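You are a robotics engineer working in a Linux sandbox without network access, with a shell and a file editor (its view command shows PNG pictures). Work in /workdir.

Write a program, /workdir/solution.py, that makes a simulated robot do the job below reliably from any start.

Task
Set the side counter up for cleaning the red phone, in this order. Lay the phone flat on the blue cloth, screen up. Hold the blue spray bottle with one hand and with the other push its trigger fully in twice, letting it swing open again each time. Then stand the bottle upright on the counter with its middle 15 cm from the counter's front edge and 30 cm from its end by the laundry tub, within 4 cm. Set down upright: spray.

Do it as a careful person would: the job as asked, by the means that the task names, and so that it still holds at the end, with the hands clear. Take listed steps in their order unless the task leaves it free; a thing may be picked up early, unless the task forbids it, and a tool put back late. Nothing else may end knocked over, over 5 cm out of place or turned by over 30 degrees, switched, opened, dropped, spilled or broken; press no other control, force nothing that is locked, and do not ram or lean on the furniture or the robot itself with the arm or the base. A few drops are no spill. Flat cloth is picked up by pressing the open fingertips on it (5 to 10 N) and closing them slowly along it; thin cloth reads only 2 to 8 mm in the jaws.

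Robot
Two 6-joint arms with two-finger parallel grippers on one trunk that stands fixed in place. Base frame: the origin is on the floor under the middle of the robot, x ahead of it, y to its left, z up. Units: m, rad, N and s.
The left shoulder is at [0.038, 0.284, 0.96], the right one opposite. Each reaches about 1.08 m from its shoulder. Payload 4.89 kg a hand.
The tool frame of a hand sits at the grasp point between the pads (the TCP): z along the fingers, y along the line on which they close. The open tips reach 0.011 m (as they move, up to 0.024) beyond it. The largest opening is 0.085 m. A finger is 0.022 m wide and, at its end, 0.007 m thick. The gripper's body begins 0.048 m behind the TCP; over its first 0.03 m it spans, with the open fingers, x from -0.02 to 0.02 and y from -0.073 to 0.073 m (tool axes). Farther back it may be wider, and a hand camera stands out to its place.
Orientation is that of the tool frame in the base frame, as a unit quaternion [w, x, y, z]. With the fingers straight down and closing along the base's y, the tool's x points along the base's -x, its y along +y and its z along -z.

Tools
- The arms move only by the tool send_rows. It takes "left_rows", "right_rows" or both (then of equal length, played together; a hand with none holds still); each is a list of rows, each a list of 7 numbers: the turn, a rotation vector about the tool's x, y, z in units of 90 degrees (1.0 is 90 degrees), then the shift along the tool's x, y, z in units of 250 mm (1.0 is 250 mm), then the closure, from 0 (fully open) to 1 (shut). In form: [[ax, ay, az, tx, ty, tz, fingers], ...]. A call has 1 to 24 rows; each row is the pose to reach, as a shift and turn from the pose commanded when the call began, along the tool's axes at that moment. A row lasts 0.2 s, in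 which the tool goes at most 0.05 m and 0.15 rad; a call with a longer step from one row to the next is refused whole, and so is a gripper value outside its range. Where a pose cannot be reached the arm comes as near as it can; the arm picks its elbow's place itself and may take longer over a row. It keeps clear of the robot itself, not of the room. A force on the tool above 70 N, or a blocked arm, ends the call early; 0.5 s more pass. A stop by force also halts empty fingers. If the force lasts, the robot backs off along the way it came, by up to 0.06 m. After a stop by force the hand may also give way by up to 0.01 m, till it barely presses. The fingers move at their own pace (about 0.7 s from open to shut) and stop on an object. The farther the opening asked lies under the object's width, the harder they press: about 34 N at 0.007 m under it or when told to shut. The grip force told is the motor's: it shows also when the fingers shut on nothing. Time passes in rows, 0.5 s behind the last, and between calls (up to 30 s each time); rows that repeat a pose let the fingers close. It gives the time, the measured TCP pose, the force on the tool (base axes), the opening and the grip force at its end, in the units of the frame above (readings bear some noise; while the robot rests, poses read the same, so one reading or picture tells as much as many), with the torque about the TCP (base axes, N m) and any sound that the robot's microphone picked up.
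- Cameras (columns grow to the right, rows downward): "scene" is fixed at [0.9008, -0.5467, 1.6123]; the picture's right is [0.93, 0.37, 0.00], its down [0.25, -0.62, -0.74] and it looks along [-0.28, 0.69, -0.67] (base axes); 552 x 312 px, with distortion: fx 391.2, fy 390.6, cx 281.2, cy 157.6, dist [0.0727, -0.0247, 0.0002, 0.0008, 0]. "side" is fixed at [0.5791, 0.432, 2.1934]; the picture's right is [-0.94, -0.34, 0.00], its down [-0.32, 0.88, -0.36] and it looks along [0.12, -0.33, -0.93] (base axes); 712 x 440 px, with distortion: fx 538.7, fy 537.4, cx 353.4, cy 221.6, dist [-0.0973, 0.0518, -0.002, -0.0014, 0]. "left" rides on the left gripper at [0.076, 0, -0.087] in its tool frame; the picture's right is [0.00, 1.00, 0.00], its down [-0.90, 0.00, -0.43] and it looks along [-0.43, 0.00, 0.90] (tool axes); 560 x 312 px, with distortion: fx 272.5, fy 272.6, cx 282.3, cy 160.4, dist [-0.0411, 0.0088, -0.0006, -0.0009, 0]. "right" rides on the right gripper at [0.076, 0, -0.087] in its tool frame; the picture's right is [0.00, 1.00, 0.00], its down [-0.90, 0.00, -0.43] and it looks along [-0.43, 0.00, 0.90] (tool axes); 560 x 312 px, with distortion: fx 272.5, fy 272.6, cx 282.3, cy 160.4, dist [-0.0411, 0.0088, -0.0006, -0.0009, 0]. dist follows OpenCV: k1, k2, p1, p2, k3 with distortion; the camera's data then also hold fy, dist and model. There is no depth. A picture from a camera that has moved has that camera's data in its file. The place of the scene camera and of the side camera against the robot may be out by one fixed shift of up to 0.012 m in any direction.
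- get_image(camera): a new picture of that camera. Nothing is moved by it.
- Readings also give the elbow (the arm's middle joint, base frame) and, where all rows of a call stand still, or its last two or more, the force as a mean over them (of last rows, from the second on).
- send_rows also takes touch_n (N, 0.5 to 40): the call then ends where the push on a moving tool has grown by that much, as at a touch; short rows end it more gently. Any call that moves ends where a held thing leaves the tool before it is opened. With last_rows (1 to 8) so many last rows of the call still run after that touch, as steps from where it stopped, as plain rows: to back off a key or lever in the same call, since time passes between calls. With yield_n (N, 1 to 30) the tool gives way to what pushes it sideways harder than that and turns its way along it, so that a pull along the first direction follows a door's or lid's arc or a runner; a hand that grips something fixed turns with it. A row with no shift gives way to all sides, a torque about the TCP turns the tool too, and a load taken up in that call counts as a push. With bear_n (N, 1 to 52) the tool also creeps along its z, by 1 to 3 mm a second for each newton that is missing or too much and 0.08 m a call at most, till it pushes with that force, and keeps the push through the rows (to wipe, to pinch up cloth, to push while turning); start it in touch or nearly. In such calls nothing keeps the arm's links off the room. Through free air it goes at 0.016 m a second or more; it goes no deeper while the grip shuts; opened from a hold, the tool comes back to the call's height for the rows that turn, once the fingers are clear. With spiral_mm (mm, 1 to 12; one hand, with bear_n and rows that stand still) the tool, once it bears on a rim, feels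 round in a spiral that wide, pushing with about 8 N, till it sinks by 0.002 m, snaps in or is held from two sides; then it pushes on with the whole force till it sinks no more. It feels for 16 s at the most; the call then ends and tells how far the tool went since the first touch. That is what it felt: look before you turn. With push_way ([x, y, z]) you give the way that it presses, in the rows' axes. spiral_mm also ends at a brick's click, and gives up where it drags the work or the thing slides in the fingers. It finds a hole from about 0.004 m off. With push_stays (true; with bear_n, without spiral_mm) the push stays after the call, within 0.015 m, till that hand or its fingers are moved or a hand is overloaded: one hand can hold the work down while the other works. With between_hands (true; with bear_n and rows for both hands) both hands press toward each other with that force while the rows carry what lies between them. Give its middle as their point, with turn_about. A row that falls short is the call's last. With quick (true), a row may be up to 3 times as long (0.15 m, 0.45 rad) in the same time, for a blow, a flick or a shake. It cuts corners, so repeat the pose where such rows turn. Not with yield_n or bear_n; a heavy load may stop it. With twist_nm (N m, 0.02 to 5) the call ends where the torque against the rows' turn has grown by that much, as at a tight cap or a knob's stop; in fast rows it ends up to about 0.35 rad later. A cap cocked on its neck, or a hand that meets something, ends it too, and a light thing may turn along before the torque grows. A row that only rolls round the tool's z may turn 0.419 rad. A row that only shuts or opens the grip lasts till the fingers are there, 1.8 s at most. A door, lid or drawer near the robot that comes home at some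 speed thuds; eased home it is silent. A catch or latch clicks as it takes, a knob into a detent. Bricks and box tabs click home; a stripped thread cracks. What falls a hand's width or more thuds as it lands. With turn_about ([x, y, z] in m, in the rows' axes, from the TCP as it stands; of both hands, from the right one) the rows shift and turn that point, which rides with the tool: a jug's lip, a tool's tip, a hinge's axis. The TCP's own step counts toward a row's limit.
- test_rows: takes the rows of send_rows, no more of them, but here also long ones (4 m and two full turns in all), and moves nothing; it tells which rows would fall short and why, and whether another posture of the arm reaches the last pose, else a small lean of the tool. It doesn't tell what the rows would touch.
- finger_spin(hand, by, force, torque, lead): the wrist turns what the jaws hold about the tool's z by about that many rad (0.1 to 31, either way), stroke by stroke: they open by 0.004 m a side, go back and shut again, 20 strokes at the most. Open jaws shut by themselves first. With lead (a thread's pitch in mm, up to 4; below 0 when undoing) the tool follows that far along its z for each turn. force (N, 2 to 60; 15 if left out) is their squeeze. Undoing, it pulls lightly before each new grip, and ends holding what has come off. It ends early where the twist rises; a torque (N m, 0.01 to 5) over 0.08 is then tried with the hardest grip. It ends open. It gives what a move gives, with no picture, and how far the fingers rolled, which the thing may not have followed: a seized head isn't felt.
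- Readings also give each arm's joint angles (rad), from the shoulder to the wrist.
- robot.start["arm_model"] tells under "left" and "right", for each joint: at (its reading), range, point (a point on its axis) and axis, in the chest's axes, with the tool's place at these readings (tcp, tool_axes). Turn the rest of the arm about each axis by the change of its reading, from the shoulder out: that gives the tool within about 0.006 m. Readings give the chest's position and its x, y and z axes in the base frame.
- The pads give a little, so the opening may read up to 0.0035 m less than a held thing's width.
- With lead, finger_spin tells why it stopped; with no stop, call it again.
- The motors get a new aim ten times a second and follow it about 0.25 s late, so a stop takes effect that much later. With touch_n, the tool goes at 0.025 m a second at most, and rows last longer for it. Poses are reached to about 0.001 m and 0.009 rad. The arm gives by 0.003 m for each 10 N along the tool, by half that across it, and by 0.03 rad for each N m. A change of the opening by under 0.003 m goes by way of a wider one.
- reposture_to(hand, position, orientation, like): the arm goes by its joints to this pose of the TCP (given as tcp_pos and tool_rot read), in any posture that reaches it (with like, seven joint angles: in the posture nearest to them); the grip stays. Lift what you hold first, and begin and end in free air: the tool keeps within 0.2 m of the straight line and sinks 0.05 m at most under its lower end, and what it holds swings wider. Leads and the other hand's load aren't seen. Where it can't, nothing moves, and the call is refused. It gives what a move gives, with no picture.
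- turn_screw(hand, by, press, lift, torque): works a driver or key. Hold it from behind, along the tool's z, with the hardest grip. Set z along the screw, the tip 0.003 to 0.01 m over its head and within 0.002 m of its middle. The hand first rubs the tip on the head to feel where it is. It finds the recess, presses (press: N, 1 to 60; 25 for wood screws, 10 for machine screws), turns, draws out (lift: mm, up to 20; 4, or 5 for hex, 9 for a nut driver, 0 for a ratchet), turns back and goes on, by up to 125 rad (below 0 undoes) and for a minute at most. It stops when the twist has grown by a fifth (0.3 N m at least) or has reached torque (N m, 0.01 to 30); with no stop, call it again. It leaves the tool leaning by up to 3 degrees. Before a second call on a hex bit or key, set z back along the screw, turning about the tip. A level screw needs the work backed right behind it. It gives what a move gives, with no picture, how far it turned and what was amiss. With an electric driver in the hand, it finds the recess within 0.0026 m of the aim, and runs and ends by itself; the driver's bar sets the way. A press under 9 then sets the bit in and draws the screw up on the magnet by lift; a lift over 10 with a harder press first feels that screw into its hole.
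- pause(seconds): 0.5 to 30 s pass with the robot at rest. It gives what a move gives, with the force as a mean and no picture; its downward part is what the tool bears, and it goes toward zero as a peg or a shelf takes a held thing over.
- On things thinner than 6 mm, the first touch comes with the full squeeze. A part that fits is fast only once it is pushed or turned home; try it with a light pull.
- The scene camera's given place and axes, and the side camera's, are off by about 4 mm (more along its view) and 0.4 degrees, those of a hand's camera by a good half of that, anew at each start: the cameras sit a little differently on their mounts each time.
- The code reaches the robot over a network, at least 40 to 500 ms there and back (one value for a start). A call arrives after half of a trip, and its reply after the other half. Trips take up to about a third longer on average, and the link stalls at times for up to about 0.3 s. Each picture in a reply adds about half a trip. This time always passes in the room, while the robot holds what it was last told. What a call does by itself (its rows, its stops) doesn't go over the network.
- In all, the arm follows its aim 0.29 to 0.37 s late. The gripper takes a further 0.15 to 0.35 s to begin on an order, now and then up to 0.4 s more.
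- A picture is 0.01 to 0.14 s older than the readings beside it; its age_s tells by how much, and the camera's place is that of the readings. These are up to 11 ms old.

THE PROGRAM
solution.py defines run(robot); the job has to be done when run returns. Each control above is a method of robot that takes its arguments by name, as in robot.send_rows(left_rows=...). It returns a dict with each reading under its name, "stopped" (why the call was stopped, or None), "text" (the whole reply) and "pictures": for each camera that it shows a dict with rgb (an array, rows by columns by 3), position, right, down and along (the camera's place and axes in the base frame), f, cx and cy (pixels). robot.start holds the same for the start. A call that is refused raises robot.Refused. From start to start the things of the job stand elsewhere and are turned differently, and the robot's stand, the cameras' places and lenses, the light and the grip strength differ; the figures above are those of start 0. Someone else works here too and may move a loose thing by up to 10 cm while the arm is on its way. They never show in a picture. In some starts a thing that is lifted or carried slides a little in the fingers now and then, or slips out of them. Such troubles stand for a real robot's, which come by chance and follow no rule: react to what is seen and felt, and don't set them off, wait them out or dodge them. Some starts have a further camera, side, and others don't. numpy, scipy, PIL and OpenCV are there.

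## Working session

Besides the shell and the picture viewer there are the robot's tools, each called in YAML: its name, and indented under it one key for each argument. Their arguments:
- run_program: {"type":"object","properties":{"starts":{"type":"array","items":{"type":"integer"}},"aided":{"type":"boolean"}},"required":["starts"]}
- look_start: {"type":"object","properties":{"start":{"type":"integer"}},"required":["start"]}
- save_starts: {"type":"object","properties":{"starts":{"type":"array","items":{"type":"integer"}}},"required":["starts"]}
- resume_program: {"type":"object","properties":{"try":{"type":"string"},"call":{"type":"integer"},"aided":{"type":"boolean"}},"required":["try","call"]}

Start 0 reads:
t: 0.0
left_tcp_pos: [0.5204, 0.2088, 1.1849]
left_tool_rot: [0.0, 0.0, 1.0, 0.0]
left_wrist_force: [0.0, -0.5, 0.5]
left_moment: [0.02, 0.0, 0.0]
left_grip_width: 0.0853
left_gripper_force: 0.1
left_joint angles: [0.162, -0.003, 0.0, 1.468, 1.464, 1.571, 0.162]
left_elbow: [0.0534, 0.4124, 1.3897]
right_tcp_pos: [0.4548, -0.134, 1.2337]
right_tool_rot: [0.0, 0.0, 1.0, 0.0]
right_wrist_force: [-0.2, -0.8, 0.6]
right_moment: [0.03, 0.02, -0.04]
right_grip_width: 0.0853
right_gripper_force: 0.2
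right_joint angles: [0.349, -0.03, 0.0, 1.367, 1.337, 1.571, 0.349]
right_elbow: [0.0457, -0.4198, 1.3843]
chest position: [0.0001, -0.0001, 0.9601]
chest axes: [[1.0, 0.0, 0.0], [0.0, 1.0, 0.0], [0.0, 0.0, 1.0]]
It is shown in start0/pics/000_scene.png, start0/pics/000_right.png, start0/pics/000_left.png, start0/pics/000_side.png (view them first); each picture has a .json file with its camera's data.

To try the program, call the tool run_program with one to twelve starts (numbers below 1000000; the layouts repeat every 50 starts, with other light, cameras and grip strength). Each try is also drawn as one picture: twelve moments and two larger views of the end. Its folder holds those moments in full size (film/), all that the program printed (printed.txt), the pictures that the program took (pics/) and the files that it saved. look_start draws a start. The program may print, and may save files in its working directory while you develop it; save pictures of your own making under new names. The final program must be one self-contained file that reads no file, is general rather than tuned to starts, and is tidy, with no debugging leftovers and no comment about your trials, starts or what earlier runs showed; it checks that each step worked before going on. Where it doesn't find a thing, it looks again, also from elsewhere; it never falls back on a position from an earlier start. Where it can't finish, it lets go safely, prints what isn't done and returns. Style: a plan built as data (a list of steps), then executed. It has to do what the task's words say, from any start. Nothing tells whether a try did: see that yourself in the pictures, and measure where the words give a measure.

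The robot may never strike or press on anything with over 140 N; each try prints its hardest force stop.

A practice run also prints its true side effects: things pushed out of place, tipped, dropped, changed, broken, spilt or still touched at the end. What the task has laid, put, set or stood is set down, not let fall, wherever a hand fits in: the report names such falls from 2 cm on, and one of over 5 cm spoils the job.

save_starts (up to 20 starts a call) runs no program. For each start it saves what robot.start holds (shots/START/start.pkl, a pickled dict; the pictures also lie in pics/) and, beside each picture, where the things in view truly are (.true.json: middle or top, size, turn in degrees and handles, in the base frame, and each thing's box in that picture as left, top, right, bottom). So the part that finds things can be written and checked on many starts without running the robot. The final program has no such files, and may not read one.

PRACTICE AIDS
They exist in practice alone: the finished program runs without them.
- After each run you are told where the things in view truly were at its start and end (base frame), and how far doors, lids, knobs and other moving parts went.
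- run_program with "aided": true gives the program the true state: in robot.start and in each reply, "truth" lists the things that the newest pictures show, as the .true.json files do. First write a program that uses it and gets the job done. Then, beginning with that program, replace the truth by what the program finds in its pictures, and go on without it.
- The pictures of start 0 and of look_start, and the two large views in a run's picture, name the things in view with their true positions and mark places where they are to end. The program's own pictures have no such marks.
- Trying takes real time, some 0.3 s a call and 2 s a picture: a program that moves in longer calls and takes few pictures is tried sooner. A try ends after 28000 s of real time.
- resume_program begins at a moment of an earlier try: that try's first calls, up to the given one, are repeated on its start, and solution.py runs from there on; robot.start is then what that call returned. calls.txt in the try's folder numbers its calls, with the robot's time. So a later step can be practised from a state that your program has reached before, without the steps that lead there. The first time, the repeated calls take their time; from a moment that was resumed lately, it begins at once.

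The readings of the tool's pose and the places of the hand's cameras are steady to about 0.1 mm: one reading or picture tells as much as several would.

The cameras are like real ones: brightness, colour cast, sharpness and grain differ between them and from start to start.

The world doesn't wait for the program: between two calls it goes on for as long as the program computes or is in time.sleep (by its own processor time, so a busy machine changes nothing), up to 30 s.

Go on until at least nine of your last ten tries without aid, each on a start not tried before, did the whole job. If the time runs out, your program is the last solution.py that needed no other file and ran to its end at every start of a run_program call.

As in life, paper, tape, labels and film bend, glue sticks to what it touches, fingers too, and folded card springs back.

```bash
cd /workdir; ls -laR . | head -50; for f in start0/pics/*.json; do echo $f; cat $f; echo; done; nproc; python3 -V
```

```text
.:
total 16
drwxr-xr-x  4 agent agent 4096 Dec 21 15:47 .
drwxr-xr-x 22 root  root  4096 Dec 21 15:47 ..
drwxr-xr-x  2 agent agent 4096 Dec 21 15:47 pics
drwxr-xr-x  3 agent agent 4096 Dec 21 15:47 start0

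./pics:
total 8
drwxr-xr-x 2 agent agent 4096 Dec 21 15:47 .
drwxr-xr-x 4 agent agent 4096 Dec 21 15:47 ..

./start0:
total 12
drwxr-xr-x 3 agent agent 4096 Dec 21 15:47 .
drwxr-xr-x 4 agent agent 4096 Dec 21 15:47 ..
drwxr-xr-x 2 agent agent 4096 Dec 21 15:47 pics

./start0/pics:
total 988
drwxr-xr-x 2 agent agent   4096 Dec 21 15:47 .
drwxr-xr-x 3 agent agent   4096 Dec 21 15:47 ..
-rw-r--r-- 1 agent agent    276 Jan  1  1970 000_left.json
-rw-r--r-- 1 agent agent 189912 Jan  1  1970 000_left.png
-rw-r--r-- 1 agent agent    277 Jan  1  1970 000_right.json
-rw-r--r-- 1 agent agent 182861 Jan  1  1970 000_right.png
-rw-r--r-- 1 agent agent    275 Jan  1  1970 000_scene.json
-rw-r--r-- 1 agent agent 216048 Jan  1  1970 000_scene.png
-rw-r--r-- 1 agent agent    274 Jan  1  1970 000_side.json
-rw-r--r-- 1 agent agent 391769 Jan  1  1970 000_side.png
start0/pics/000_left.json
{"position": [0.445, 0.2085, 1.2714], "right": [0.0033, 1.0, -0.0006], "down": [0.9027, -0.0027, 0.4302], "along": [0.4302, -0.0019, -0.9027], "f": 272.5, "cx": 282.3, "cy": 160.4, "fy": 272.6, "dist": [-0.0411, 0.0088, -0.0006, -0.0009, 0], "model": "radial", "age_s": 0.098}
start0/pics/000_right.json
{"position": [0.3804, -0.1347, 1.321], "right": [0.0033, 1.0, -0.0006], "down": [0.9025, -0.0027, 0.4307], "along": [0.4307, -0.0019, -0.9025], "f": 272.5, "cx": 282.3, "cy": 160.4, "fy": 272.6, "dist": [-0.0411, 0.0088, -0.0006, -0.0009, 0], "model": "radial", "age_s": 0.064}
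start0/pics/000_scene.json
{"position": [0.9008, -0.5467, 1.6123], "right": [0.9271, 0.3749, 0.0], "down": [0.2523, -0.624, -0.7395], "along": [-0.2772, 0.6856, -0.6731], "f": 391.2, "cx": 281.2, "cy": 157.6, "fy": 390.6, "dist": [0.0727, -0.0247, 0.0002, 0.0008, 0], "model": "radial", "age_s": 0.087}
start0/pics/000_side.json
{"position": [0.5791, 0.432, 2.1934], "right": [-0.94, -0.3413, 0.0], "down": [-0.3189, 0.8783, -0.3562], "along": [0.1216, -0.3348, -0.9344], "f": 538.7, "cx": 353.4, "cy": 221.6, "fy": 537.4, "dist": [-0.0973, 0.0518, -0.002, -0.0014, 0], "model": "radial", "age_s": 0.09}
2
Python 3.13.15
```

View /workdir/start0/pics/000_scene.png

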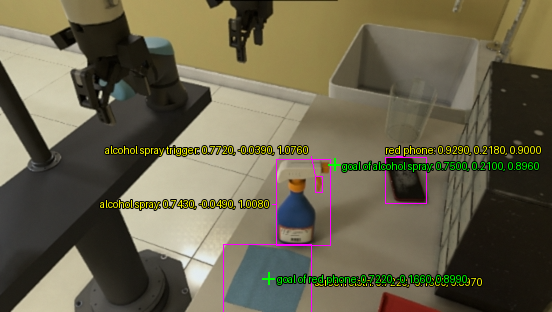

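View /workdir/start0/pics/000_side.png

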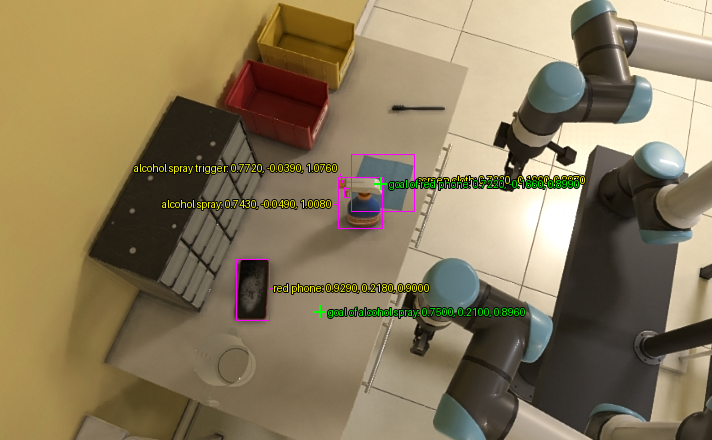

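View /workdir/start0/pics/000_left.png

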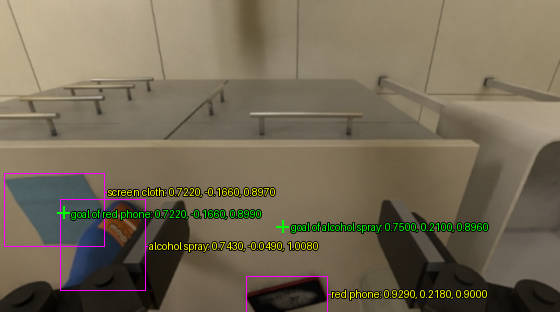

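View /workdir/start0/pics/000_right.png

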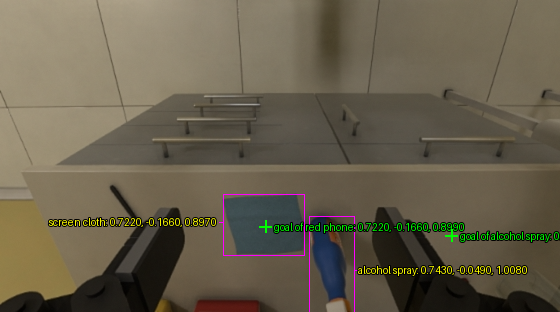

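save_starts:
  starts: [0,1,2,3,4,5,6,7,8,9,10,11,12,13,14,15,16,17,18,19]

```text
shots/0: start.pkl, pics/000_scene.true.json, pics/000_right.true.json, pics/000_left.true.json, pics/000_side.true.json
shots/1: start.pkl, pics/000_scene.true.json, pics/000_right.true.json, pics/000_left.true.json, pics/000_side.true.json
shots/2: start.pkl, pics/000_scene.true.json, pics/000_right.true.json, pics/000_left.true.json, pics/000_side.true.json
shots/3: start.pkl, pics/000_scene.true.json, pics/000_right.true.json, pics/000_left.true.json, pics/000_side.true.json
shots/4: start.pkl, pics/000_scene.true.json, pics/000_right.true.json, pics/000_left.true.json, pics/000_side.true.json
shots/5: start.pkl, pics/000_scene.true.json, pics/000_right.true.json, pics/000_left.true.json, pics/000_side.true.json
shots/6: start.pkl, pics/000_scene.true.json, pics/000_right.true.json, pics/000_left.true.json, pics/000_side.true.json
shots/7: start.pkl, pics/000_scene.true.json, pics/000_right.true.json, pics/000_left.true.json, pics/000_side.true.json
shots/8: start.pkl, pics/000_scene.true.json, pics/000_right.true.json, pics/000_left.true.json, pics/000_side.true.json
shots/9: start.pkl, pics/000_scene.true.json, pics/000_right.true.json, pics/000_left.true.json, pics/000_side.true.json
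shots/10: start.pkl, pics/000_scene.true.json, pics/000_right.true.json, pics/000_left.true.json, pics/000_side.true.json
shots/11: start.pkl, pics/000_scene.true.json, pics/000_right.true.json, pics/000_left.true.json, pics/000_side.true.json
shots/12: start.pkl, pics/000_scene.true.json, pics/000_right.true.json, pics/000_left.true.json, pics/000_side.true.json
shots/13: start.pkl, pics/000_scene.true.json, pics/000_right.true.json, pics/000_left.true.json, pics/000_side.true.json
shots/14: start.pkl, pics/000_scene.true.json, pics/000_right.true.json, pics/000_left.true.json, pics/000_side.true.json
shots/15: start.pkl, pics/000_scene.true.json, pics/000_right.true.json, pics/000_left.true.json, pics/000_side.true.json
shots/16: start.pkl, pics/000_scene.true.json, pics/000_right.true.json, pics/000_left.true.json, pics/000_side.true.json
shots/17: start.pkl, pics/000_scene.true.json, pics/000_right.true.json, pics/000_left.true.json, pics/000_side.true.json
shots/18: start.pkl, pics/000_scene.true.json, pics/000_right.true.json, pics/000_left.true.json, pics/000_side.true.json
shots/19: start.pkl, pics/000_scene.true.json, pics/000_right.true.json, pics/000_left.true.json, pics/000_side.true.json
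```

```bash
cd /workdir; ls shots/0 shots/0/pics; cat shots/0/pics/000_side.true.json; echo; python3 -c "
import pickle,numpy as np
s=pickle.load(open('shots/0/start.pkl','rb'))
for k,v in s.items():
    if k=='pictures':
        for c,p in v.items(): print(c,{a:(b if a!='rgb' else b.shape) for a,b in p.items()})
    else: print(k,repr(v))
"
```

```text
shots/0:
pics
start.pkl

shots/0/pics:
000_left.json
000_left.png
000_left.true.json
000_right.json
000_right.png
000_right.true.json
000_scene.json
000_scene.png
000_scene.true.json
000_side.json
000_side.png
000_side.true.json
{"time_s": 0.0, "things": [{"name": "red phone", "centre": [0.929, 0.218, 0.9], "size": [0.073, 0.153, 0.008], "yaw": -160.0, "tilt": 0, "foot_top_z": [0.896, 0.904], "box": [236, 259, 269, 320]}, {"name": "screen cloth", "centre": [0.722, -0.166, 0.897], "corners": [[0.784, -0.092, 0.897], [0.647, -0.107, 0.897], [0.659, -0.244, 0.897], [0.796, -0.229, 0.897]], "top_z": 0.898, "box": [351, 154, 414, 211]}, {"name": "alcohol spray", "centre": [0.743, -0.049, 1.008], "size": [0.099, 0.052, 0.225], "yaw": -160.0, "tilt": 0, "foot_top_z": [0.896, 1.121], "box": [338, 177, 382, 228]}, {"name": "alcohol spray trigger", "centre": [0.772, -0.039, 1.076], "handles": [[0.778, -0.037, 1.071]], "moves": "turns", "axis": [-0.34, 0.94, 0.0], "pivot": [0.768, -0.04, 1.099], "now": -0.0, "shut_open": [0.0, 20.0], "box": [344, 188, 349, 197]}, {"name": "side counter", "top": [0.78, 0.13, 0.896], "size": [0.3, 0.36], "yaw": 0.0}]}
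stopped None
text 't: 0.0\nleft_tcp_pos: [0.5204, 0.2088, 1.1849]\nleft_tool_rot: [0.0, 0.0, 1.0, 0.0]\nleft_wrist_force: [0.0, -0.5, 0.5]\nleft_moment: [0.02, 0.0, 0.0]\nleft_grip_width: 0.0853\nleft_gripper_force: 0.1\nleft_joint angles: [0.162, -0.003, 0.0, 1.468, 1.464, 1.571, 0.162]\nleft_elbow: [0.0534, 0.4124, 1.3897]\nright_tcp_pos: [0.4548, -0.134, 1.2337]\nright_tool_rot: [0.0, 0.0, 1.0, 0.0]\nright_wrist_force: [-0.2, -0.8, 0.6]\nright_moment: [0.03, 0.02, -0.04]\nright_grip_width: 0.0853\nright_gripper_force: 0.2\nright_joint angles: [0.349, -0.03, 0.0, 1.367, 1.337, 1.571, 0.349]\nright_elbow: [0.0457, -0.4198, 1.3843]\nchest position: [0.0001, -0.0001, 0.9601]\nchest axes: [[1.0, 0.0, 0.0], [0.0, 1.0, 0.0], [0.0, 0.0, 1.0]]'
t 0.0
left_tcp_pos [0.5204, 0.2088, 1.1849]
left_tool_rot [0.0, 0.0, 1.0, 0.0]
left_wrist_force [0.0, -0.5, 0.5]
left_moment [0.02, 0.0, 0.0]
left_grip_width 0.0853
left_gripper_force 0.1
left_joint angles [0.162, -0.003, 0.0, 1.468, 1.464, 1.571, 0.162]
left_elbow [0.0534, 0.4124, 1.3897]
right_tcp_pos [0.4548, -0.134, 1.2337]
right_tool_rot [0.0, 0.0, 1.0, 0.0]
right_wrist_force [-0.2, -0.8, 0.6]
right_moment [0.03, 0.02, -0.04]
right_grip_width 0.0853
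right_gripper_force 0.2
right_joint angles [0.349, -0.03, 0.0, 1.367, 1.337, 1.571, 0.349]
right_elbow [0.0457, -0.4198, 1.3843]
chest position [0.0001, -0.0001, 0.9601]
chest axes [[1.0, 0.0, 0.0], [0.0, 1.0, 0.0], [0.0, 0.0, 1.0]]
scene {'position': array([ 0.9008, -0.5467,  1.6123]), 'right': array([0.9271, 0.3749, 0.    ]), 'down': array([ 0.2523, -0.624 , -0.7395]), 'along': array([-0.2772,  0.6856, -0.6731]), 'f': 391.2, 'cx': 281.2, 'cy': 157.6, 'fy': 390.6, 'dist': array([ 0.0727, -0.0247,  0.0002,  0.0008,  0.    ]), 'model': 'radial', 'age_s': 0.087, 'rgb': (312, 552, 3)}
right {'position': array([ 0.3804, -0.1347,  1.321 ]), 'right': array([ 3.3e-03,  1.0e+00, -6.0e-04]), 'down': array([ 0.9025, -0.0027,  0.4307]), 'along': array([ 0.4307, -0.0019, -0.9025]), 'f': 272.5, 'cx': 282.3, 'cy': 160.4, 'fy': 272.6, 'dist': array([-0.0411,  0.0088, -0.0006, -0.0009,  0.    ]), 'model': 'radial', 'age_s': 0.064, 'rgb': (312, 560, 3)}
left {'position': array([0.445 , 0.2085, 1.2714]), 'right': array([ 3.3e-03,  1.0e+00, -6.0e-04]), 'down': array([ 0.9027, -0.0027,  0.4302]), 'along': array([ 0.4302, -0.0019, -0.9027]), 'f': 272.5, 'cx': 282.3, 'cy': 160.4, 'fy': 272.6, 'dist': array([-0.0411,  0.0088, -0.0006, -0.0009,  0.    ]), 'model': 'radial', 'age_s': 0.098, 'rgb': (312, 560, 3)}
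side {'position': array([0.5791, 0.432 , 2.1934]), 'right': array([-0.94  , -0.3413,  0.    ]), 'down': array([-0.3189,  0.8783, -0.3562]), 'along': array([ 0.1216, -0.3348, -0.9344]), 'f': 538.7, 'cx': 353.4, 'cy': 221.6, 'fy': 537.4, 'dist': array([-0.0973,  0.0518, -0.002 , -0.0014,  0.    ]), 'model': 'radial', 'age_s': 0.09, 'rgb': (440, 712, 3)}
arm_model {'left': {'at': [0.16214, -0.00367, 0.0, 1.46765, 1.46398, 1.5708, 0.16214], 'range': [[-2.96706, 2.96706], [-1.65806, 1.95477], [0.0, 0.0], [0.03491, 2.86234], [-1.15192, 4.76475], [-2.96706, 2.96706], [-3.05433, 3.05433]], 'point': [[0.06, 0.42, 0.0], [0.0377, 0.2838, 0.0], [0.0377, 0.2838, 0.0], [0.0573, 0.4133, 0.425], [0.442, 0.3504, 0.4668], [0.4215, 0.2251, 0.4668], [0.5202, 0.2089, 0.3668]], 'axis': [[0.0, 0.0, -1.0], [0.1615, 0.9869, 0.0], [0.0, 0.0, 0.0], [0.1615, 0.9869, 0.0], [-0.1615, -0.9869, 0.0], [0.9869, -0.1615, 0.0], [0.0, 0.0001, 1.0]], 'slides': [False, False, False, False, False, False, False], 'tcp': [0.5202, 0.2089, 0.2248], 'tool_axes': [[-1.0, 0.0, 0.0], [0.0, 1.0, -0.0001], [0.0, -0.0001, -1.0]]}, 'right': {'at': [0.34819, -0.03002, 0.0, 1.36694, 1.3371, 1.5708, 0.34819], 'range': [[-2.96706, 2.96706], [-1.65806, 1.95477], [0.0, 0.0], [0.03491, 2.86234], [-1.15192, 4.76475], [-2.96706, 2.96706], [-3.05433, 3.05433]], 'point': [[0.06, -0.42, 0.0], [0.0129, -0.2903, 0.0], [0.0129, -0.2903, 0.0], [0.0456, -0.4178, 0.4248], [0.4041, -0.2876, 0.5156], [0.3607, -0.1683, 0.5156], [0.4547, -0.1341, 0.4156]], 'axis': [[0.0, 0.0, 1.0], [-0.3413, 0.94, 0.0], [0.0, 0.0, 0.0], [-0.3413, 0.94, 0.0], [0.3413, -0.94, 0.0], [-0.94, -0.3413, -0.0001], [0.0001, 0.0, -1.0]], 'slides': [False, False, False, False, False, False, False], 'tcp': [0.4548, -0.1341, 0.2736], 'tool_axes': [[-1.0, 0.0, -0.0001], [0.0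, 1.0, 0.0], [0.0001, 0.0, -1.0]]}}
```

```bash
cd /workdir; mkdir -p dev; cat > dev/summ.py <<'E'
import pickle,json,glob,sys,os,numpy as np
for n in sorted(int(d) for d in os.listdir('shots')):
    s=pickle.load(open(f'shots/{n}/start.pkl','rb'))
    T={}
    for f in glob.glob(f'shots/{n}/pics/*.true.json'):
        for t in json.load(open(f))['things']: T[t['name']]=t
    print(n,list(s['pictures']),'L',s['left_tcp_pos'],'R',s['right_tcp_pos'],s['chest position'])
    for k,t in T.items():
        print('    ',{a:b for a,b in t.items() if a not in('box','moves','now','shut_open')})
E
python3 dev/summ.py | cut -c1-230
```

```text
0 ['scene', 'right', 'left', 'side'] L [0.5204, 0.2088, 1.1849] R [0.4548, -0.134, 1.2337] [0.0001, -0.0001, 0.9601]
     {'name': 'red phone', 'centre': [0.929, 0.218, 0.9], 'size': [0.073, 0.153, 0.008], 'yaw': -160.0, 'tilt': 0, 'foot_top_z': [0.896, 0.904]}
     {'name': 'screen cloth', 'centre': [0.722, -0.166, 0.897], 'corners': [[0.784, -0.092, 0.897], [0.647, -0.107, 0.897], [0.659, -0.244, 0.897], [0.796, -0.229, 0.897]], 'top_z': 0.898}
     {'name': 'alcohol spray', 'centre': [0.743, -0.049, 1.008], 'size': [0.099, 0.052, 0.225], 'yaw': -160.0, 'tilt': 0, 'foot_top_z': [0.896, 1.121]}
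     {'name': 'alcohol spray trigger', 'centre': [0.772, -0.039, 1.076], 'handles': [[0.778, -0.037, 1.071]], 'axis': [-0.34, 0.94, 0.0], 'pivot': [0.768, -0.04, 1.099]}
     {'name': 'side counter', 'top': [0.78, 0.13, 0.896], 'size': [0.3, 0.36], 'yaw': 0.0}
1 ['scene', 'right', 'left', 'side'] L [0.5102, 0.2323, 1.1413] R [0.4554, -0.1328, 1.2002] [-0.0001, 0.0, 0.9599]
     {'name': 'red phone', 'centre': [0.67, 0.166, 0.9], 'size': [0.073, 0.153, 0.008], 'yaw': 2.0, 'tilt': 0, 'foot_top_z': [0.896, 0.904]}
     {'name': 'screen cloth', 'centre': [0.722, -0.166, 0.897], 'corners': [[0.784, -0.092, 0.897], [0.647, -0.107, 0.897], [0.659, -0.244, 0.897], [0.796, -0.229, 0.897]], 'top_z': 0.898}
     {'name': 'alcohol spray', 'centre': [0.893, 0.085, 1.008], 'size': [0.099, 0.052, 0.225], 'yaw': -133.0, 'tilt': 0, 'foot_top_z': [0.896, 1.121]}
     {'name': 'alcohol spray trigger', 'centre': [0.914, 0.107, 1.076], 'handles': [[0.919, 0.112, 1.071]], 'axis': [-0.73, 0.69, 0.0], 'pivot': [0.911, 0.104, 1.099]}
     {'name': 'side counter', 'top': [0.78, 0.13, 0.896], 'size': [0.3, 0.36], 'yaw': 0.0}
     {'name': 'measuring jug', 'centre': [0.806, 0.42, 0.968], 'size': [0.173, 0.12, 0.145], 'yaw': 90.0, 'tilt': 0, 'foot_top_z': [0.896, 1.041], 'handles': [[0.806, 0.5, 0.976]]}
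2 ['scene', 'right', 'left', 'side'] L [0.6143, 0.4624, 1.1503] R [0.4682, -0.0758, 1.1943] [0.0001, 0.0001, 0.9602]
     {'name': 'red phone', 'centre': [0.722, 0.13, 0.9], 'size': [0.073, 0.153, 0.008], 'yaw': -175.0, 'tilt': 0, 'foot_top_z': [0.896, 0.904]}
     {'name': 'screen cloth', 'centre': [0.722, -0.116, 0.897], 'corners': [[0.784, -0.042, 0.897], [0.647, -0.057, 0.897], [0.659, -0.194, 0.897], [0.796, -0.179, 0.897]], 'top_z': 0.898}
     {'name': 'alcohol spray', 'centre': [0.888, 0.26, 1.008], 'size': [0.099, 0.052, 0.225], 'yaw': 166.0, 'tilt': 0, 'foot_top_z': [0.896, 1.121]}
     {'name': 'alcohol spray trigger', 'centre': [0.918, 0.252, 1.076], 'handles': [[0.925, 0.251, 1.071]], 'axis': [0.25, 0.97, 0.0], 'pivot': [0.914, 0.253, 1.099]}
     {'name': 'side counter', 'top': [0.78, 0.18, 0.896], 'size': [0.3, 0.36], 'yaw': 0.0}
     {'name': 'measuring jug', 'centre': [0.906, 0.47, 0.968], 'size': [0.173, 0.12, 0.145], 'yaw': 90.0, 'tilt': 0, 'foot_top_z': [0.896, 1.041], 'handles': [[0.906, 0.55, 0.976]]}
3 ['scene', 'right', 'left', 'side'] L [0.5885, 0.3491, 1.1625] R [0.522, -0.2043, 1.1596] [0.0001, 0.0002, 0.9601]
     {'name': 'red phone', 'centre': [0.817, 0.191, 0.9], 'size': [0.073, 0.153, 0.008], 'yaw': -136.0, 'tilt': 0, 'foot_top_z': [0.896, 0.904]}
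     {'name': 'screen cloth', 'centre': [0.722, -0.166, 0.897], 'corners': [[0.784, -0.092, 0.897], [0.647, -0.107, 0.897], [0.659, -0.244, 0.897], [0.796, -0.229, 0.897]], 'top_z': 0.898}
     {'name': 'alcohol spray', 'centre': [0.729, -0.032, 1.008], 'size': [0.099, 0.052, 0.225], 'yaw': 66.0, 'tilt': 0, 'foot_top_z': [0.896, 1.121]}
     {'name': 'alcohol spray trigger', 'centre': [0.716, -0.06, 1.076], 'handles': [[0.714, -0.066, 1.071]], 'axis': [0.92, -0.4, 0.0], 'pivot': [0.718, -0.056, 1.099]}
     {'name': 'side counter', 'top': [0.78, 0.13, 0.896], 'size': [0.3, 0.36], 'yaw': 0.0}
     {'name': 'measuring jug', 'centre': [0.825, 0.42, 0.968], 'size': [0.173, 0.12, 0.145], 'yaw': 90.0, 'tilt': 0, 'foot_top_z': [0.896, 1.041], 'handles': [[0.825, 0.5, 0.976]]}
     {'name': 'antistatic brush', 'centre': [0.7, -0.42, 0.903], 'size': [0.15, 0.011, 0.014], 'yaw': 20.0, 'tilt': 3, 'foot_top_z': [0.896, 0.91]}
4 ['scene', 'right', 'left', 'side'] L [0.4646, 0.3136, 1.2193] R [0.4493, -0.1513, 1.231] [-0.0, -0.0, 0.96]
     {'name': 'red phone', 'centre': [0.669, 0.092, 0.9], 'size': [0.073, 0.153, 0.008], 'yaw': -20.0, 'tilt': 0, 'foot_top_z': [0.896, 0.904]}
     {'name': 'screen cloth', 'centre': [0.722, -0.116, 0.897], 'corners': [[0.784, -0.042, 0.897], [0.647, -0.057, 0.897], [0.659, -0.194, 0.897], [0.796, -0.179, 0.897]], 'top_z': 0.898}
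     {'name': 'alcohol spray', 'centre': [0.909, 0.073, 1.008], 'size': [0.099, 0.052, 0.225], 'yaw': -52.0, 'tilt': 0, 'foot_top_z': [0.896, 1.121]}
     {'name': 'alcohol spray trigger', 'centre': [0.89, 0.097, 1.076], 'handles': [[0.885, 0.102, 1.071]], 'axis': [-0.78, -0.62, 0.0], 'pivot': [0.892, 0.093, 1.099]}
     {'name': 'side counter', 'top': [0.78, 0.18, 0.896], 'size': [0.3, 0.36], 'yaw': 0.0}
     {'name': 'measuring jug', 'centre': [0.72, 0.47, 0.968], 'size': [0.173, 0.12, 0.145], 'yaw': 90.0, 'tilt': 0, 'foot_top_z': [0.896, 1.041], 'handles': [[0.72, 0.55, 0.976]]}
5 ['scene', 'right', 'left', 'side'] L [0.5458, 0.2924, 1.1744] R [0.452, -0.1431, 1.2429] [0.0001, 0.0001, 0.9601]
     {'name': 'red phone', 'centre': [0.886, 0.116, 0.9], 'size': [0.073, 0.153, 0.008], 'yaw': 90.0, 'tilt': 0, 'foot_top_z': [0.896, 0.904]}
     {'name': 'screen cloth', 'centre': [0.722, -0.166, 0.897], 'corners': [[0.784, -0.092, 0.897], [0.647, -0.107, 0.897], [0.659, -0.244, 0.897], [0.796, -0.229, 0.897]], 'top_z': 0.898}
     {'name': 'alcohol spray', 'centre': [0.99, 0.012, 1.008], 'size': [0.099, 0.052, 0.225], 'yaw': 90.0, 'tilt': 0, 'foot_top_z': [0.896, 1.121]}
     {'name': 'alcohol spray trigger', 'centre': [0.99, -0.019, 1.076], 'handles': [[0.99, -0.026, 1.071]], 'axis': [1.0, 0.0, 0.0], 'pivot': [0.99, -0.015, 1.099]}
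     {'name': 'side counter', 'top': [0.78, 0.13, 0.896], 'size': [0.3, 0.36], 'yaw': 0.0}
6 ['scene', 'right', 'left', 'side'] L [0.5131, 0.2258, 1.1711] R [0.5302, -0.1812, 1.1476] [0.0, 0.0001, 0.9599]
     {'name': 'red phone', 'centre': [0.759, 0.086, 0.9], 'size': [0.073, 0.153, 0.008], 'yaw': -22.0, 'tilt': 0, 'foot_top_z': [0.896, 0.904]}
     {'name': 'screen cloth', 'centre': [0.722, -0.166, 0.897], 'corners': [[0.784, -0.092, 0.897], [0.647, -0.107, 0.897], [0.659, -0.244, 0.897], [0.796, -0.229, 0.897]], 'top_z': 0.898}
     {'name': 'alcohol spray', 'centre': [0.891, 0.04, 1.008], 'size': [0.099, 0.052, 0.225], 'yaw': -134.0, 'tilt': 0, 'foot_top_z': [0.896, 1.121]}
     {'name': 'alcohol spray trigger', 'centre': [0.912, 0.062, 1.076], 'handles': [[0.917, 0.067, 1.071]], 'axis': [-0.72, 0.69, 0.0], 'pivot': [0.909, 0.059, 1.099]}
     {'name': 'side counter', 'top': [0.78, 0.13, 0.896], 'size': [0.3, 0.36], 'yaw': 0.0}
     {'name': 'antistatic brush', 'centre': [0.7, -0.42, 0.903], 'size': [0.15, 0.011, 0.014], 'yaw': 20.0, 'tilt': 3, 'foot_top_z': [0.896, 0.91]}
     {'name': 'measuring jug', 'centre': [0.845, 0.42, 0.968], 'size': [0.173, 0.12, 0.145], 'yaw': 90.0, 'tilt': 0, 'foot_top_z': [0.896, 1.041], 'handles': [[0.845, 0.5, 0.976]]}
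7 ['scene', 'right', 'left', 'side'] L [0.5105, 0.2315, 1.2194] R [0.4541, -0.137, 1.2056] [0.0001, 0.0, 0.96]
     {'name': 'red phone', 'centre': [0.663, 0.203, 0.9], 'size': [0.073, 0.153, 0.008], 'yaw': 71.0, 'tilt': 0, 'foot_top_z': [0.896, 0.904]}
     {'name': 'screen cloth', 'centre': [0.722, -0.166, 0.897], 'corners': [[0.784, -0.092, 0.897], [0.647, -0.107, 0.897], [0.659, -0.244, 0.897], [0.796, -0.229, 0.897]], 'top_z': 0.898}
     {'name': 'alcohol spray', 'centre': [0.896, 0.036, 1.008], 'size': [0.099, 0.052, 0.225], 'yaw': -76.0, 'tilt': 0, 'foot_top_z': [0.896, 1.121]}
     {'name': 'alcohol spray trigger', 'centre': [0.889, 0.066, 1.076], 'handles': [[0.887, 0.073, 1.071]], 'axis': [-0.97, -0.24, 0.0], 'pivot': [0.89, 0.062, 1.099]}
     {'name': 'side counter', 'top': [0.78, 0.13, 0.896], 'size': [0.3, 0.36], 'yaw': 0.0}
8 ['scene', 'right', 'left', 'side'] L [0.5056, 0.2422, 1.2332] R [0.5504, -0.2264, 1.1731] [0.0002, -0.0002, 0.9599]
     {'name': 'red phone', 'centre': [0.705, 0.115, 0.9], 'size': [0.073, 0.153, 0.008], 'yaw': -28.0, 'tilt': 0, 'foot_top_z': [0.896, 0.904]}
     {'name': 'screen cloth', 'centre': [0.722, -0.166, 0.897], 'corners': [[0.784, -0.092, 0.897], [0.647, -0.107, 0.897], [0.659, -0.244, 0.897], [0.796, -0.229, 0.897]], 'top_z': 0.898}
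     {'name': 'alcohol spray', 'centre': [0.831, -0.01, 1.008], 'size': [0.099, 0.052, 0.225], 'yaw': -109.0, 'tilt': 0, 'foot_top_z': [0.896, 1.121]}
     {'name': 'alcohol spray trigger', 'centre': [0.841, 0.019, 1.076], 'handles': [[0.843, 0.025, 1.071]], 'axis': [-0.94, 0.33, 0.0], 'pivot': [0.839, 0.015, 1.099]}
     {'name': 'side counter', 'top': [0.78, 0.13, 0.896], 'size': [0.3, 0.36], 'yaw': 0.0}
     {'name': 'antistatic brush', 'centre': [0.7, -0.42, 0.903], 'size': [0.15, 0.011, 0.014], 'yaw': 20.0, 'tilt': 3, 'foot_top_z': [0.896, 0.91]}
9 ['scene', 'right', 'left', 'side'] L [0.5634, 0.3245, 1.1648] R [0.516, -0.2191, 1.1486] [-0.0001, 0.0, 0.96]
     {'name': 'red phone', 'centre': [0.682, 0.091, 0.9], 'size': [0.073, 0.153, 0.008], 'yaw': 51.0, 'tilt': 0, 'foot_top_z': [0.896, 0.904]}
     {'name': 'screen cloth', 'centre': [0.722, -0.166, 0.897], 'corners': [[0.784, -0.092, 0.897], [0.647, -0.107, 0.897], [0.659, -0.244, 0.897], [0.796, -0.229, 0.897]], 'top_z': 0.898}
     {'name': 'alcohol spray', 'centre': [0.946, 0.06, 1.008], 'size': [0.099, 0.052, 0.225], 'yaw': -155.0, 'tilt': 0, 'foot_top_z': [0.896, 1.121]}
     {'name': 'alcohol spray trigger', 'centre': [0.973, 0.073, 1.076], 'handles': [[0.98, 0.076, 1.071]], 'axis': [-0.42, 0.91, 0.0], 'pivot': [0.97, 0.071, 1.099]}
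     {'name': 'side counter', 'top': [0.78, 0.13, 0.896], 'size': [0.3, 0.36], 'yaw': 0.0}
     {'name': 'antistatic brush', 'centre': [0.7, -0.42, 0.903], 'size': [0.15, 0.011, 0.014], 'yaw': 20.0, 'tilt': 3, 'foot_top_z': [0.896, 0.91]}
     {'name': 'measuring jug', 'centre': [0.917, 0.42, 0.968], 'size': [0.173, 0.12, 0.145], 'yaw': 90.0, 'tilt': 0, 'foot_top_z': [0.896, 1.041], 'handles': [[0.917, 0.5, 0.976]]}
10 ['scene', 'right', 'left', 'side'] L [0.5597, 0.236, 1.1626] R [0.379, -0.0841, 1.2332] [0.0001, -0.0, 0.96]
     {'name': 'red phone', 'centre': [0.873, 0.187, 0.9], 'size': [0.073, 0.153, 0.008], 'yaw': -142.0, 'tilt': 0, 'foot_top_z': [0.896, 0.904]}
     {'name': 'screen cloth', 'centre': [0.722, -0.166, 0.897], 'corners': [[0.784, -0.092, 0.897], [0.647, -0.107, 0.897], [0.659, -0.244, 0.897], [0.796, -0.229, 0.897]], 'top_z': 0.898}
     {'name': 'alcohol spray', 'centre': [0.918, 0.042, 1.008], 'size': [0.099, 0.052, 0.225], 'yaw': 153.0, 'tilt': 0, 'foot_top_z': [0.896, 1.121]}
     {'name': 'alcohol spray trigger', 'centre': [0.945, 0.028, 1.076], 'handles': [[0.951, 0.025, 1.071]], 'axis': [0.46, 0.89, 0.0], 'pivot': [0.941, 0.03, 1.099]}
     {'name': 'side counter', 'top': [0.78, 0.13, 0.896], 'size': [0.3, 0.36], 'yaw': 0.0}
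     {'name': 'measuring jug', 'centre': [0.837, 0.42, 0.968], 'size': [0.173, 0.12, 0.145], 'yaw': 90.0, 'tilt': 0, 'foot_top_z': [0.896, 1.041], 'handles': [[0.837, 0.5, 0.976]]}
11 ['scene', 'right', 'left', 'side'] L [0.5335, 0.1718, 1.1866] R [0.5254, -0.1957, 1.1589] [-0.0001, 0.0001, 0.96]
     {'name': 'red phone', 'centre': [0.781, 0.021, 0.9], 'size': [0.073, 0.153, 0.008], 'yaw': 43.0, 'tilt': 0, 'foot_top_z': [0.896, 0.904]}
     {'name': 'screen cloth', 'centre': [0.722, -0.216, 0.897], 'corners': [[0.784, -0.142, 0.897], [0.647, -0.157, 0.897], [0.659, -0.294, 0.897], [0.796, -0.279, 0.897]], 'top_z': 0.898}
     {'name': 'alcohol spray', 'centre': [0.94, -0.084, 1.008], 'size': [0.099, 0.052, 0.225], 'yaw': 147.0, 'tilt': 0, 'foot_top_z': [0.896, 1.121]}
     {'name': 'alcohol spray trigger', 'centre': [0.966, -0.101, 1.076], 'handles': [[0.971, -0.104, 1.071]], 'axis': [0.55, 0.83, 0.0], 'pivot': [0.962, -0.098, 1.099]}
     {'name': 'side counter', 'top': [0.78, 0.08, 0.896], 'size': [0.3, 0.36], 'yaw': 0.0}
     {'name': 'antistatic brush', 'centre': [0.7, -0.47, 0.903], 'size': [0.15, 0.011, 0.014], 'yaw': 20.0, 'tilt': 3, 'foot_top_z': [0.896, 0.91]}
     {'name': 'measuring jug', 'centre': [0.837, 0.37, 0.968], 'size': [0.173, 0.12, 0.145], 'yaw': 90.0, 'tilt': 0, 'foot_top_z': [0.896, 1.041], 'handles': [[0.837, 0.45, 0.976]]}
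12 ['scene', 'right', 'left', 'side'] L [0.5373, 0.2688, 1.2013] R [0.5374, -0.1597, 1.1812] [-0.0001, -0.0001, 0.9598]
     {'name': 'red phone', 'centre': [0.72, 0.112, 0.9], 'size': [0.073, 0.153, 0.008], 'yaw': -162.0, 'tilt': 0, 'foot_top_z': [0.896, 0.904]}
     {'name': 'screen cloth', 'centre': [0.722, -0.166, 0.897], 'corners': [[0.784, -0.092, 0.897], [0.647, -0.107, 0.897], [0.659, -0.244, 0.897], [0.796, -0.229, 0.897]], 'top_z': 0.898}
     {'name': 'alcohol spray', 'centre': [0.852, 0.043, 1.008], 'size': [0.099, 0.052, 0.225], 'yaw': 170.0, 'tilt': 0, 'foot_top_z': [0.896, 1.121]}
     {'name': 'alcohol spray trigger', 'centre': [0.883, 0.037, 1.076], 'handles': [[0.889, 0.036, 1.071]], 'axis': [0.17, 0.99, 0.0], 'pivot': [0.878, 0.038, 1.099]}
     {'name': 'side counter', 'top': [0.78, 0.13, 0.896], 'size': [0.3, 0.36], 'yaw': 0.0}
     {'name': 'measuring jug', 'centre': [0.826, 0.42, 0.968], 'size': [0.173, 0.12, 0.145], 'yaw': 90.0, 'tilt': 0, 'foot_top_z': [0.896, 1.041], 'handles': [[0.826, 0.5, 0.976]]}
     {'name': 'antistatic brush', 'centre': [0.7, -0.42, 0.903], 'size': [0.15, 0.011, 0.014], 'yaw': 20.0, 'tilt': 3, 'foot_top_z': [0.896, 0.91]}
13 ['scene', 'right', 'left', 'side'] L [0.5821, 0.2853, 1.1676] R [0.4433, -0.1695, 1.2202] [0.0002, -0.0002, 0.9601]
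     {'name': 'red phone', 'centre': [0.795, 0.159, 0.9], 'size': [0.073, 0.153, 0.008], 'yaw': -145.0, 'tilt': 0, 'foot_top_z': [0.896, 0.904]}
     {'name': 'screen cloth', 'centre': [0.722, -0.166, 0.897], 'corners': [[0.784, -0.092, 0.897], [0.647, -0.107, 0.897], [0.659, -0.244, 0.897], [0.796, -0.229, 0.897]], 'top_z': 0.898}
     {'name': 'alcohol spray', 'centre': [0.845, -0.05, 1.008], 'size': [0.099, 0.052, 0.225], 'yaw': -65.0, 'tilt': 0, 'foot_top_z': [0.896, 1.121]}
     {'name': 'alcohol spray trigger', 'centre': [0.833, -0.022, 1.076], 'handles': [[0.83, -0.016, 1.071]], 'axis': [-0.91, -0.42, 0.0], 'pivot': [0.834, -0.026, 1.099]}
     {'name': 'side counter', 'top': [0.78, 0.13, 0.896], 'size': [0.3, 0.36], 'yaw': 0.0}
     {'name': 'measuring jug', 'centre': [0.858, 0.42, 0.968], 'size': [0.173, 0.12, 0.145], 'yaw': 90.0, 'tilt': 0, 'foot_top_z': [0.896, 1.041], 'handles': [[0.858, 0.5, 0.976]]}
14 ['scene', 'right', 'left', 'side'] L [0.5034, 0.2464, 1.1882] R [0.5238, -0.1995, 1.1556] [0.0001, 0.0, 0.9599]
     {'name': 'red phone', 'centre': [0.689, 0.211, 0.9], 'size': [0.073, 0.153, 0.008], 'yaw': 48.0, 'tilt': 0, 'foot_top_z': [0.896, 0.904]}
     {'name': 'screen cloth', 'centre': [0.722, -0.116, 0.897], 'corners': [[0.784, -0.042, 0.897], [0.647, -0.057, 0.897], [0.659, -0.194, 0.897], [0.796, -0.179, 0.897]], 'top_z': 0.898}
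     {'name': 'alcohol spray', 'centre': [0.84, -0.009, 1.008], 'size': [0.099, 0.052, 0.225], 'yaw': 101.0, 'tilt': 0, 'foot_top_z': [0.896, 1.121]}
     {'name': 'alcohol spray trigger', 'centre': [0.846, -0.039, 1.076], 'handles': [[0.847, -0.046, 1.071]], 'axis': [0.98, 0.19, 0.0], 'pivot': [0.845, -0.035, 1.099]}
     {'name': 'side counter', 'top': [0.78, 0.18, 0.896], 'size': [0.3, 0.36], 'yaw': 0.0}
     {'name': 'antistatic brush', 'centre': [0.7, -0.37, 0.903], 'size': [0.15, 0.011, 0.014], 'yaw': 20.0, 'tilt': 3, 'foot_top_z': [0.896, 0.91]}
15 ['scene', 'right', 'left', 'side'] L [0.5211, 0.2066, 1.1482] R [0.4403, -0.1766, 1.2413] [-0.0, -0.0001, 0.9601]
     {'name': 'red phone', 'centre': [0.681, 0.154, 0.9], 'size': [0.073, 0.153, 0.008], 'yaw': 22.0, 'tilt': 0, 'foot_top_z': [0.896, 0.904]}
     {'name': 'screen cloth', 'centre': [0.722, -0.166, 0.897], 'corners': [[0.784, -0.092, 0.897], [0.647, -0.107, 0.897], [0.659, -0.244, 0.897], [0.796, -0.229, 0.897]], 'top_z': 0.898}
     {'name': 'alcohol spray', 'centre': [0.645, -0.042, 1.008], 'size': [0.099, 0.052, 0.225], 'yaw': 158.0, 'tilt': 0, 'foot_top_z': [0.896, 1.121]}
     {'name': 'alcohol spray trigger', 'centre': [0.673, -0.053, 1.076], 'handles': [[0.68, -0.056, 1.071]], 'axis': [0.37, 0.93, 0.0], 'pivot': [0.67, -0.052, 1.099]}
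     {'name': 'side counter', 'top': [0.78, 0.13, 0.896], 'size': [0.3, 0.36], 'yaw': 0.0}
     {'name': 'measuring jug', 'centre': [0.734, 0.42, 0.968], 'size': [0.173, 0.12, 0.145], 'yaw': 90.0, 'tilt': 0, 'foot_top_z': [0.896, 1.041], 'handles': [[0.734, 0.5, 0.976]]}
16 ['scene', 'right', 'left', 'side'] L [0.568, 0.3655, 1.2094] R [0.3783, -0.0872, 1.2328] [-0.0, 0.0001, 0.96]
     {'name': 'red phone', 'centre': [0.643, 0.138, 0.9], 'size': [0.073, 0.153, 0.008], 'yaw': -160.0, 'tilt': 0, 'foot_top_z': [0.896, 0.904]}
     {'name': 'screen cloth', 'centre': [0.722, -0.166, 0.897], 'corners': [[0.784, -0.092, 0.897], [0.647, -0.107, 0.897], [0.659, -0.244, 0.897], [0.796, -0.229, 0.897]], 'top_z': 0.898}
     {'name': 'alcohol spray', 'centre': [0.886, 0.087, 1.008], 'size': [0.099, 0.052, 0.225], 'yaw': 132.0, 'tilt': 0, 'foot_top_z': [0.896, 1.121]}
     {'name': 'alcohol spray trigger', 'centre': [0.906, 0.064, 1.076], 'handles': [[0.911, 0.059, 1.071]], 'axis': [0.74, 0.67, 0.0], 'pivot': [0.904, 0.067, 1.099]}
     {'name': 'side counter', 'top': [0.78, 0.13, 0.896], 'size': [0.3, 0.36], 'yaw': 0.0}
     {'name': 'measuring jug', 'centre': [0.738, 0.42, 0.968], 'size': [0.173, 0.12, 0.145], 'yaw': 90.0, 'tilt': 0, 'foot_top_z': [0.896, 1.041], 'handles': [[0.738, 0.5, 0.976]]}
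17 ['scene', 'right', 'left', 'side'] L [0.516, 0.2193, 1.1781] R [0.5259, -0.1937, 1.1451] [-0.0, -0.0001, 0.9601]
     {'name': 'red phone', 'centre': [0.893, 0.151, 0.9], 'size': [0.073, 0.153, 0.008], 'yaw': -102.0, 'tilt': 0, 'foot_top_z': [0.896, 0.904]}
     {'name': 'screen cloth', 'centre': [0.722, -0.166, 0.897], 'corners': [[0.784, -0.092, 0.897], [0.647, -0.107, 0.897], [0.659, -0.244, 0.897], [0.796, -0.229, 0.897]], 'top_z': 0.898}
     {'name': 'alcohol spray', 'centre': [0.656, 0.054, 1.008], 'size': [0.099, 0.052, 0.225], 'yaw': 83.0, 'tilt': 0, 'foot_top_z': [0.896, 1.121]}
     {'name': 'alcohol spray trigger', 'centre': [0.652, 0.023, 1.076], 'handles': [[0.651, 0.016, 1.071]], 'axis': [0.99, -0.13, 0.0], 'pivot': [0.653, 0.027, 1.099]}
     {'name': 'side counter', 'top': [0.78, 0.13, 0.896], 'size': [0.3, 0.36], 'yaw': 0.0}
     {'name': 'antistatic brush', 'centre': [0.7, -0.42, 0.903], 'size': [0.15, 0.011, 0.014], 'yaw': 20.0, 'tilt': 3, 'foot_top_z': [0.896, 0.91]}
     {'name': 'measuring jug', 'centre': [0.832, 0.42, 0.968], 'size': [0.173, 0.12, 0.145], 'yaw': 90.0, 'tilt': 0, 'foot_top_z': [0.896, 1.041], 'handles': [[0.832, 0.5, 0.976]]}
18 ['scene', 'right', 'left', 'side'] L [0.5255, 0.1958, 1.1922] R [0.5216, -0.2054, 1.1979] [-0.0001, -0.0001, 0.9601]
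     {'name': 'red phone', 'centre': [0.733, -0.026, 0.9], 'size': [0.073, 0.153, 0.008], 'yaw': -72.0, 'tilt': 0, 'foot_top_z': [0.896, 0.904]}
     {'name': 'screen cloth', 'centre': [0.722, -0.216, 0.897], 'corners': [[0.784, -0.142, 0.897], [0.647, -0.157, 0.897], [0.659, -0.294, 0.897], [0.796, -0.279, 0.897]], 'top_z': 0.898}
     {'name': 'alcohol spray', 'centre': [0.931, 0.005, 1.008], 'size': [0.099, 0.052, 0.225], 'yaw': 5.0, 'tilt': 0, 'foot_top_z': [0.896, 1.121]}
     {'name': 'alcohol spray trigger', 'centre': [0.9, 0.003, 1.076], 'handles': [[0.893, 0.002, 1.071]], 'axis': [0.08, -1.0, 0.0], 'pivot': [0.904, 0.003, 1.099]}
     {'name': 'side counter', 'top': [0.78, 0.08, 0.896], 'size': [0.3, 0.36], 'yaw': 0.0}
     {'name': 'antistatic brush', 'centre': [0.7, -0.47, 0.903], 'size': [0.15, 0.011, 0.014], 'yaw': 20.0, 'tilt': 3, 'foot_top_z': [0.896, 0.91]}
19 ['scene', 'right', 'left', 'side'] L [0.6015, 0.2979, 1.1582] R [0.5874, -0.2379, 1.1523] [0.0001, -0.0001, 0.96]
     {'name': 'red phone', 'centre': [0.909, -0.024, 0.9], 'size': [0.073, 0.153, 0.008], 'yaw': -163.0, 'tilt': 0, 'foot_top_z': [0.896, 0.904]}
     {'name': 'screen cloth', 'centre': [0.722, -0.216, 0.897], 'corners': [[0.784, -0.142, 0.897], [0.647, -0.157, 0.897], [0.659, -0.294, 0.897], [0.796, -0.279, 0.897]], 'top_z': 0.898}
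     {'name': 'alcohol spray', 'centre': [0.895, 0.199, 1.008], 'size': [0.099, 0.052, 0.225], 'yaw': 71.0, 'tilt': 0, 'foot_top_z': [0.896, 1.121]}
     {'name': 'alcohol spray trigger', 'centre': [0.885, 0.17, 1.076], 'handles': [[0.883, 0.163, 1.071]], 'axis': [0.95, -0.32, 0.0], 'pivot': [0.887, 0.174, 1.099]}
     {'name': 'side counter', 'top': [0.78, 0.08, 0.896], 'size': [0.3, 0.36], 'yaw': 0.0}
     {'name': 'measuring jug', 'centre': [0.805, 0.37, 0.968], 'size': [0.173, 0.12, 0.145], 'yaw': 90.0, 'tilt': 0, 'foot_top_z': [0.896, 1.041], 'handles': [[0.805, 0.45, 0.976]]}
     {'name': 'antistatic brush', 'centre': [0.7, -0.47, 0.903], 'size': [0.15, 0.011, 0.014], 'yaw': 20.0, 'tilt': 3, 'foot_top_z': [0.896, 0.91]}
```

```bash
cd /workdir; cat > dev/mont.py <<'E'
import pickle,sys,numpy as np,cv2
cam=sys.argv[1]; ns=[int(a) for a in sys.argv[3:]]
ims=[]
for n in ns:
    s=pickle.load(open(f'shots/{n}/start.pkl','rb'))
    if cam not in s['pictures']: continue
    im=s['pictures'][cam]['rgb'].copy()
    cv2.putText(im,str(n),(5,25),0,0.9,(255,0,0),2)
    ims.append(im)
h=max(i.shape[0] for i in ims); w=max(i.shape[1] for i in ims)
c=3; r=(len(ims)+c-1)//c
M=np.zeros((r*h,c*w,3),np.uint8)
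for k,i in enumerate(ims): M[k//c*h:k//c*h+i.shape[0],k%c*w:k%c*w+i.shape[1]]=i
cv2.imwrite(sys.argv[2],M[...,::-1])
E
python3 dev/mont.py scene dev/m1.png 0 1 2 3 4 5 6 7 8 9 10 11; python3 dev/mont.py side dev/m2.png 0 1 2 3 4 5 6 7 8 9 10 11 12 13 14
```

```text
(no output)
```

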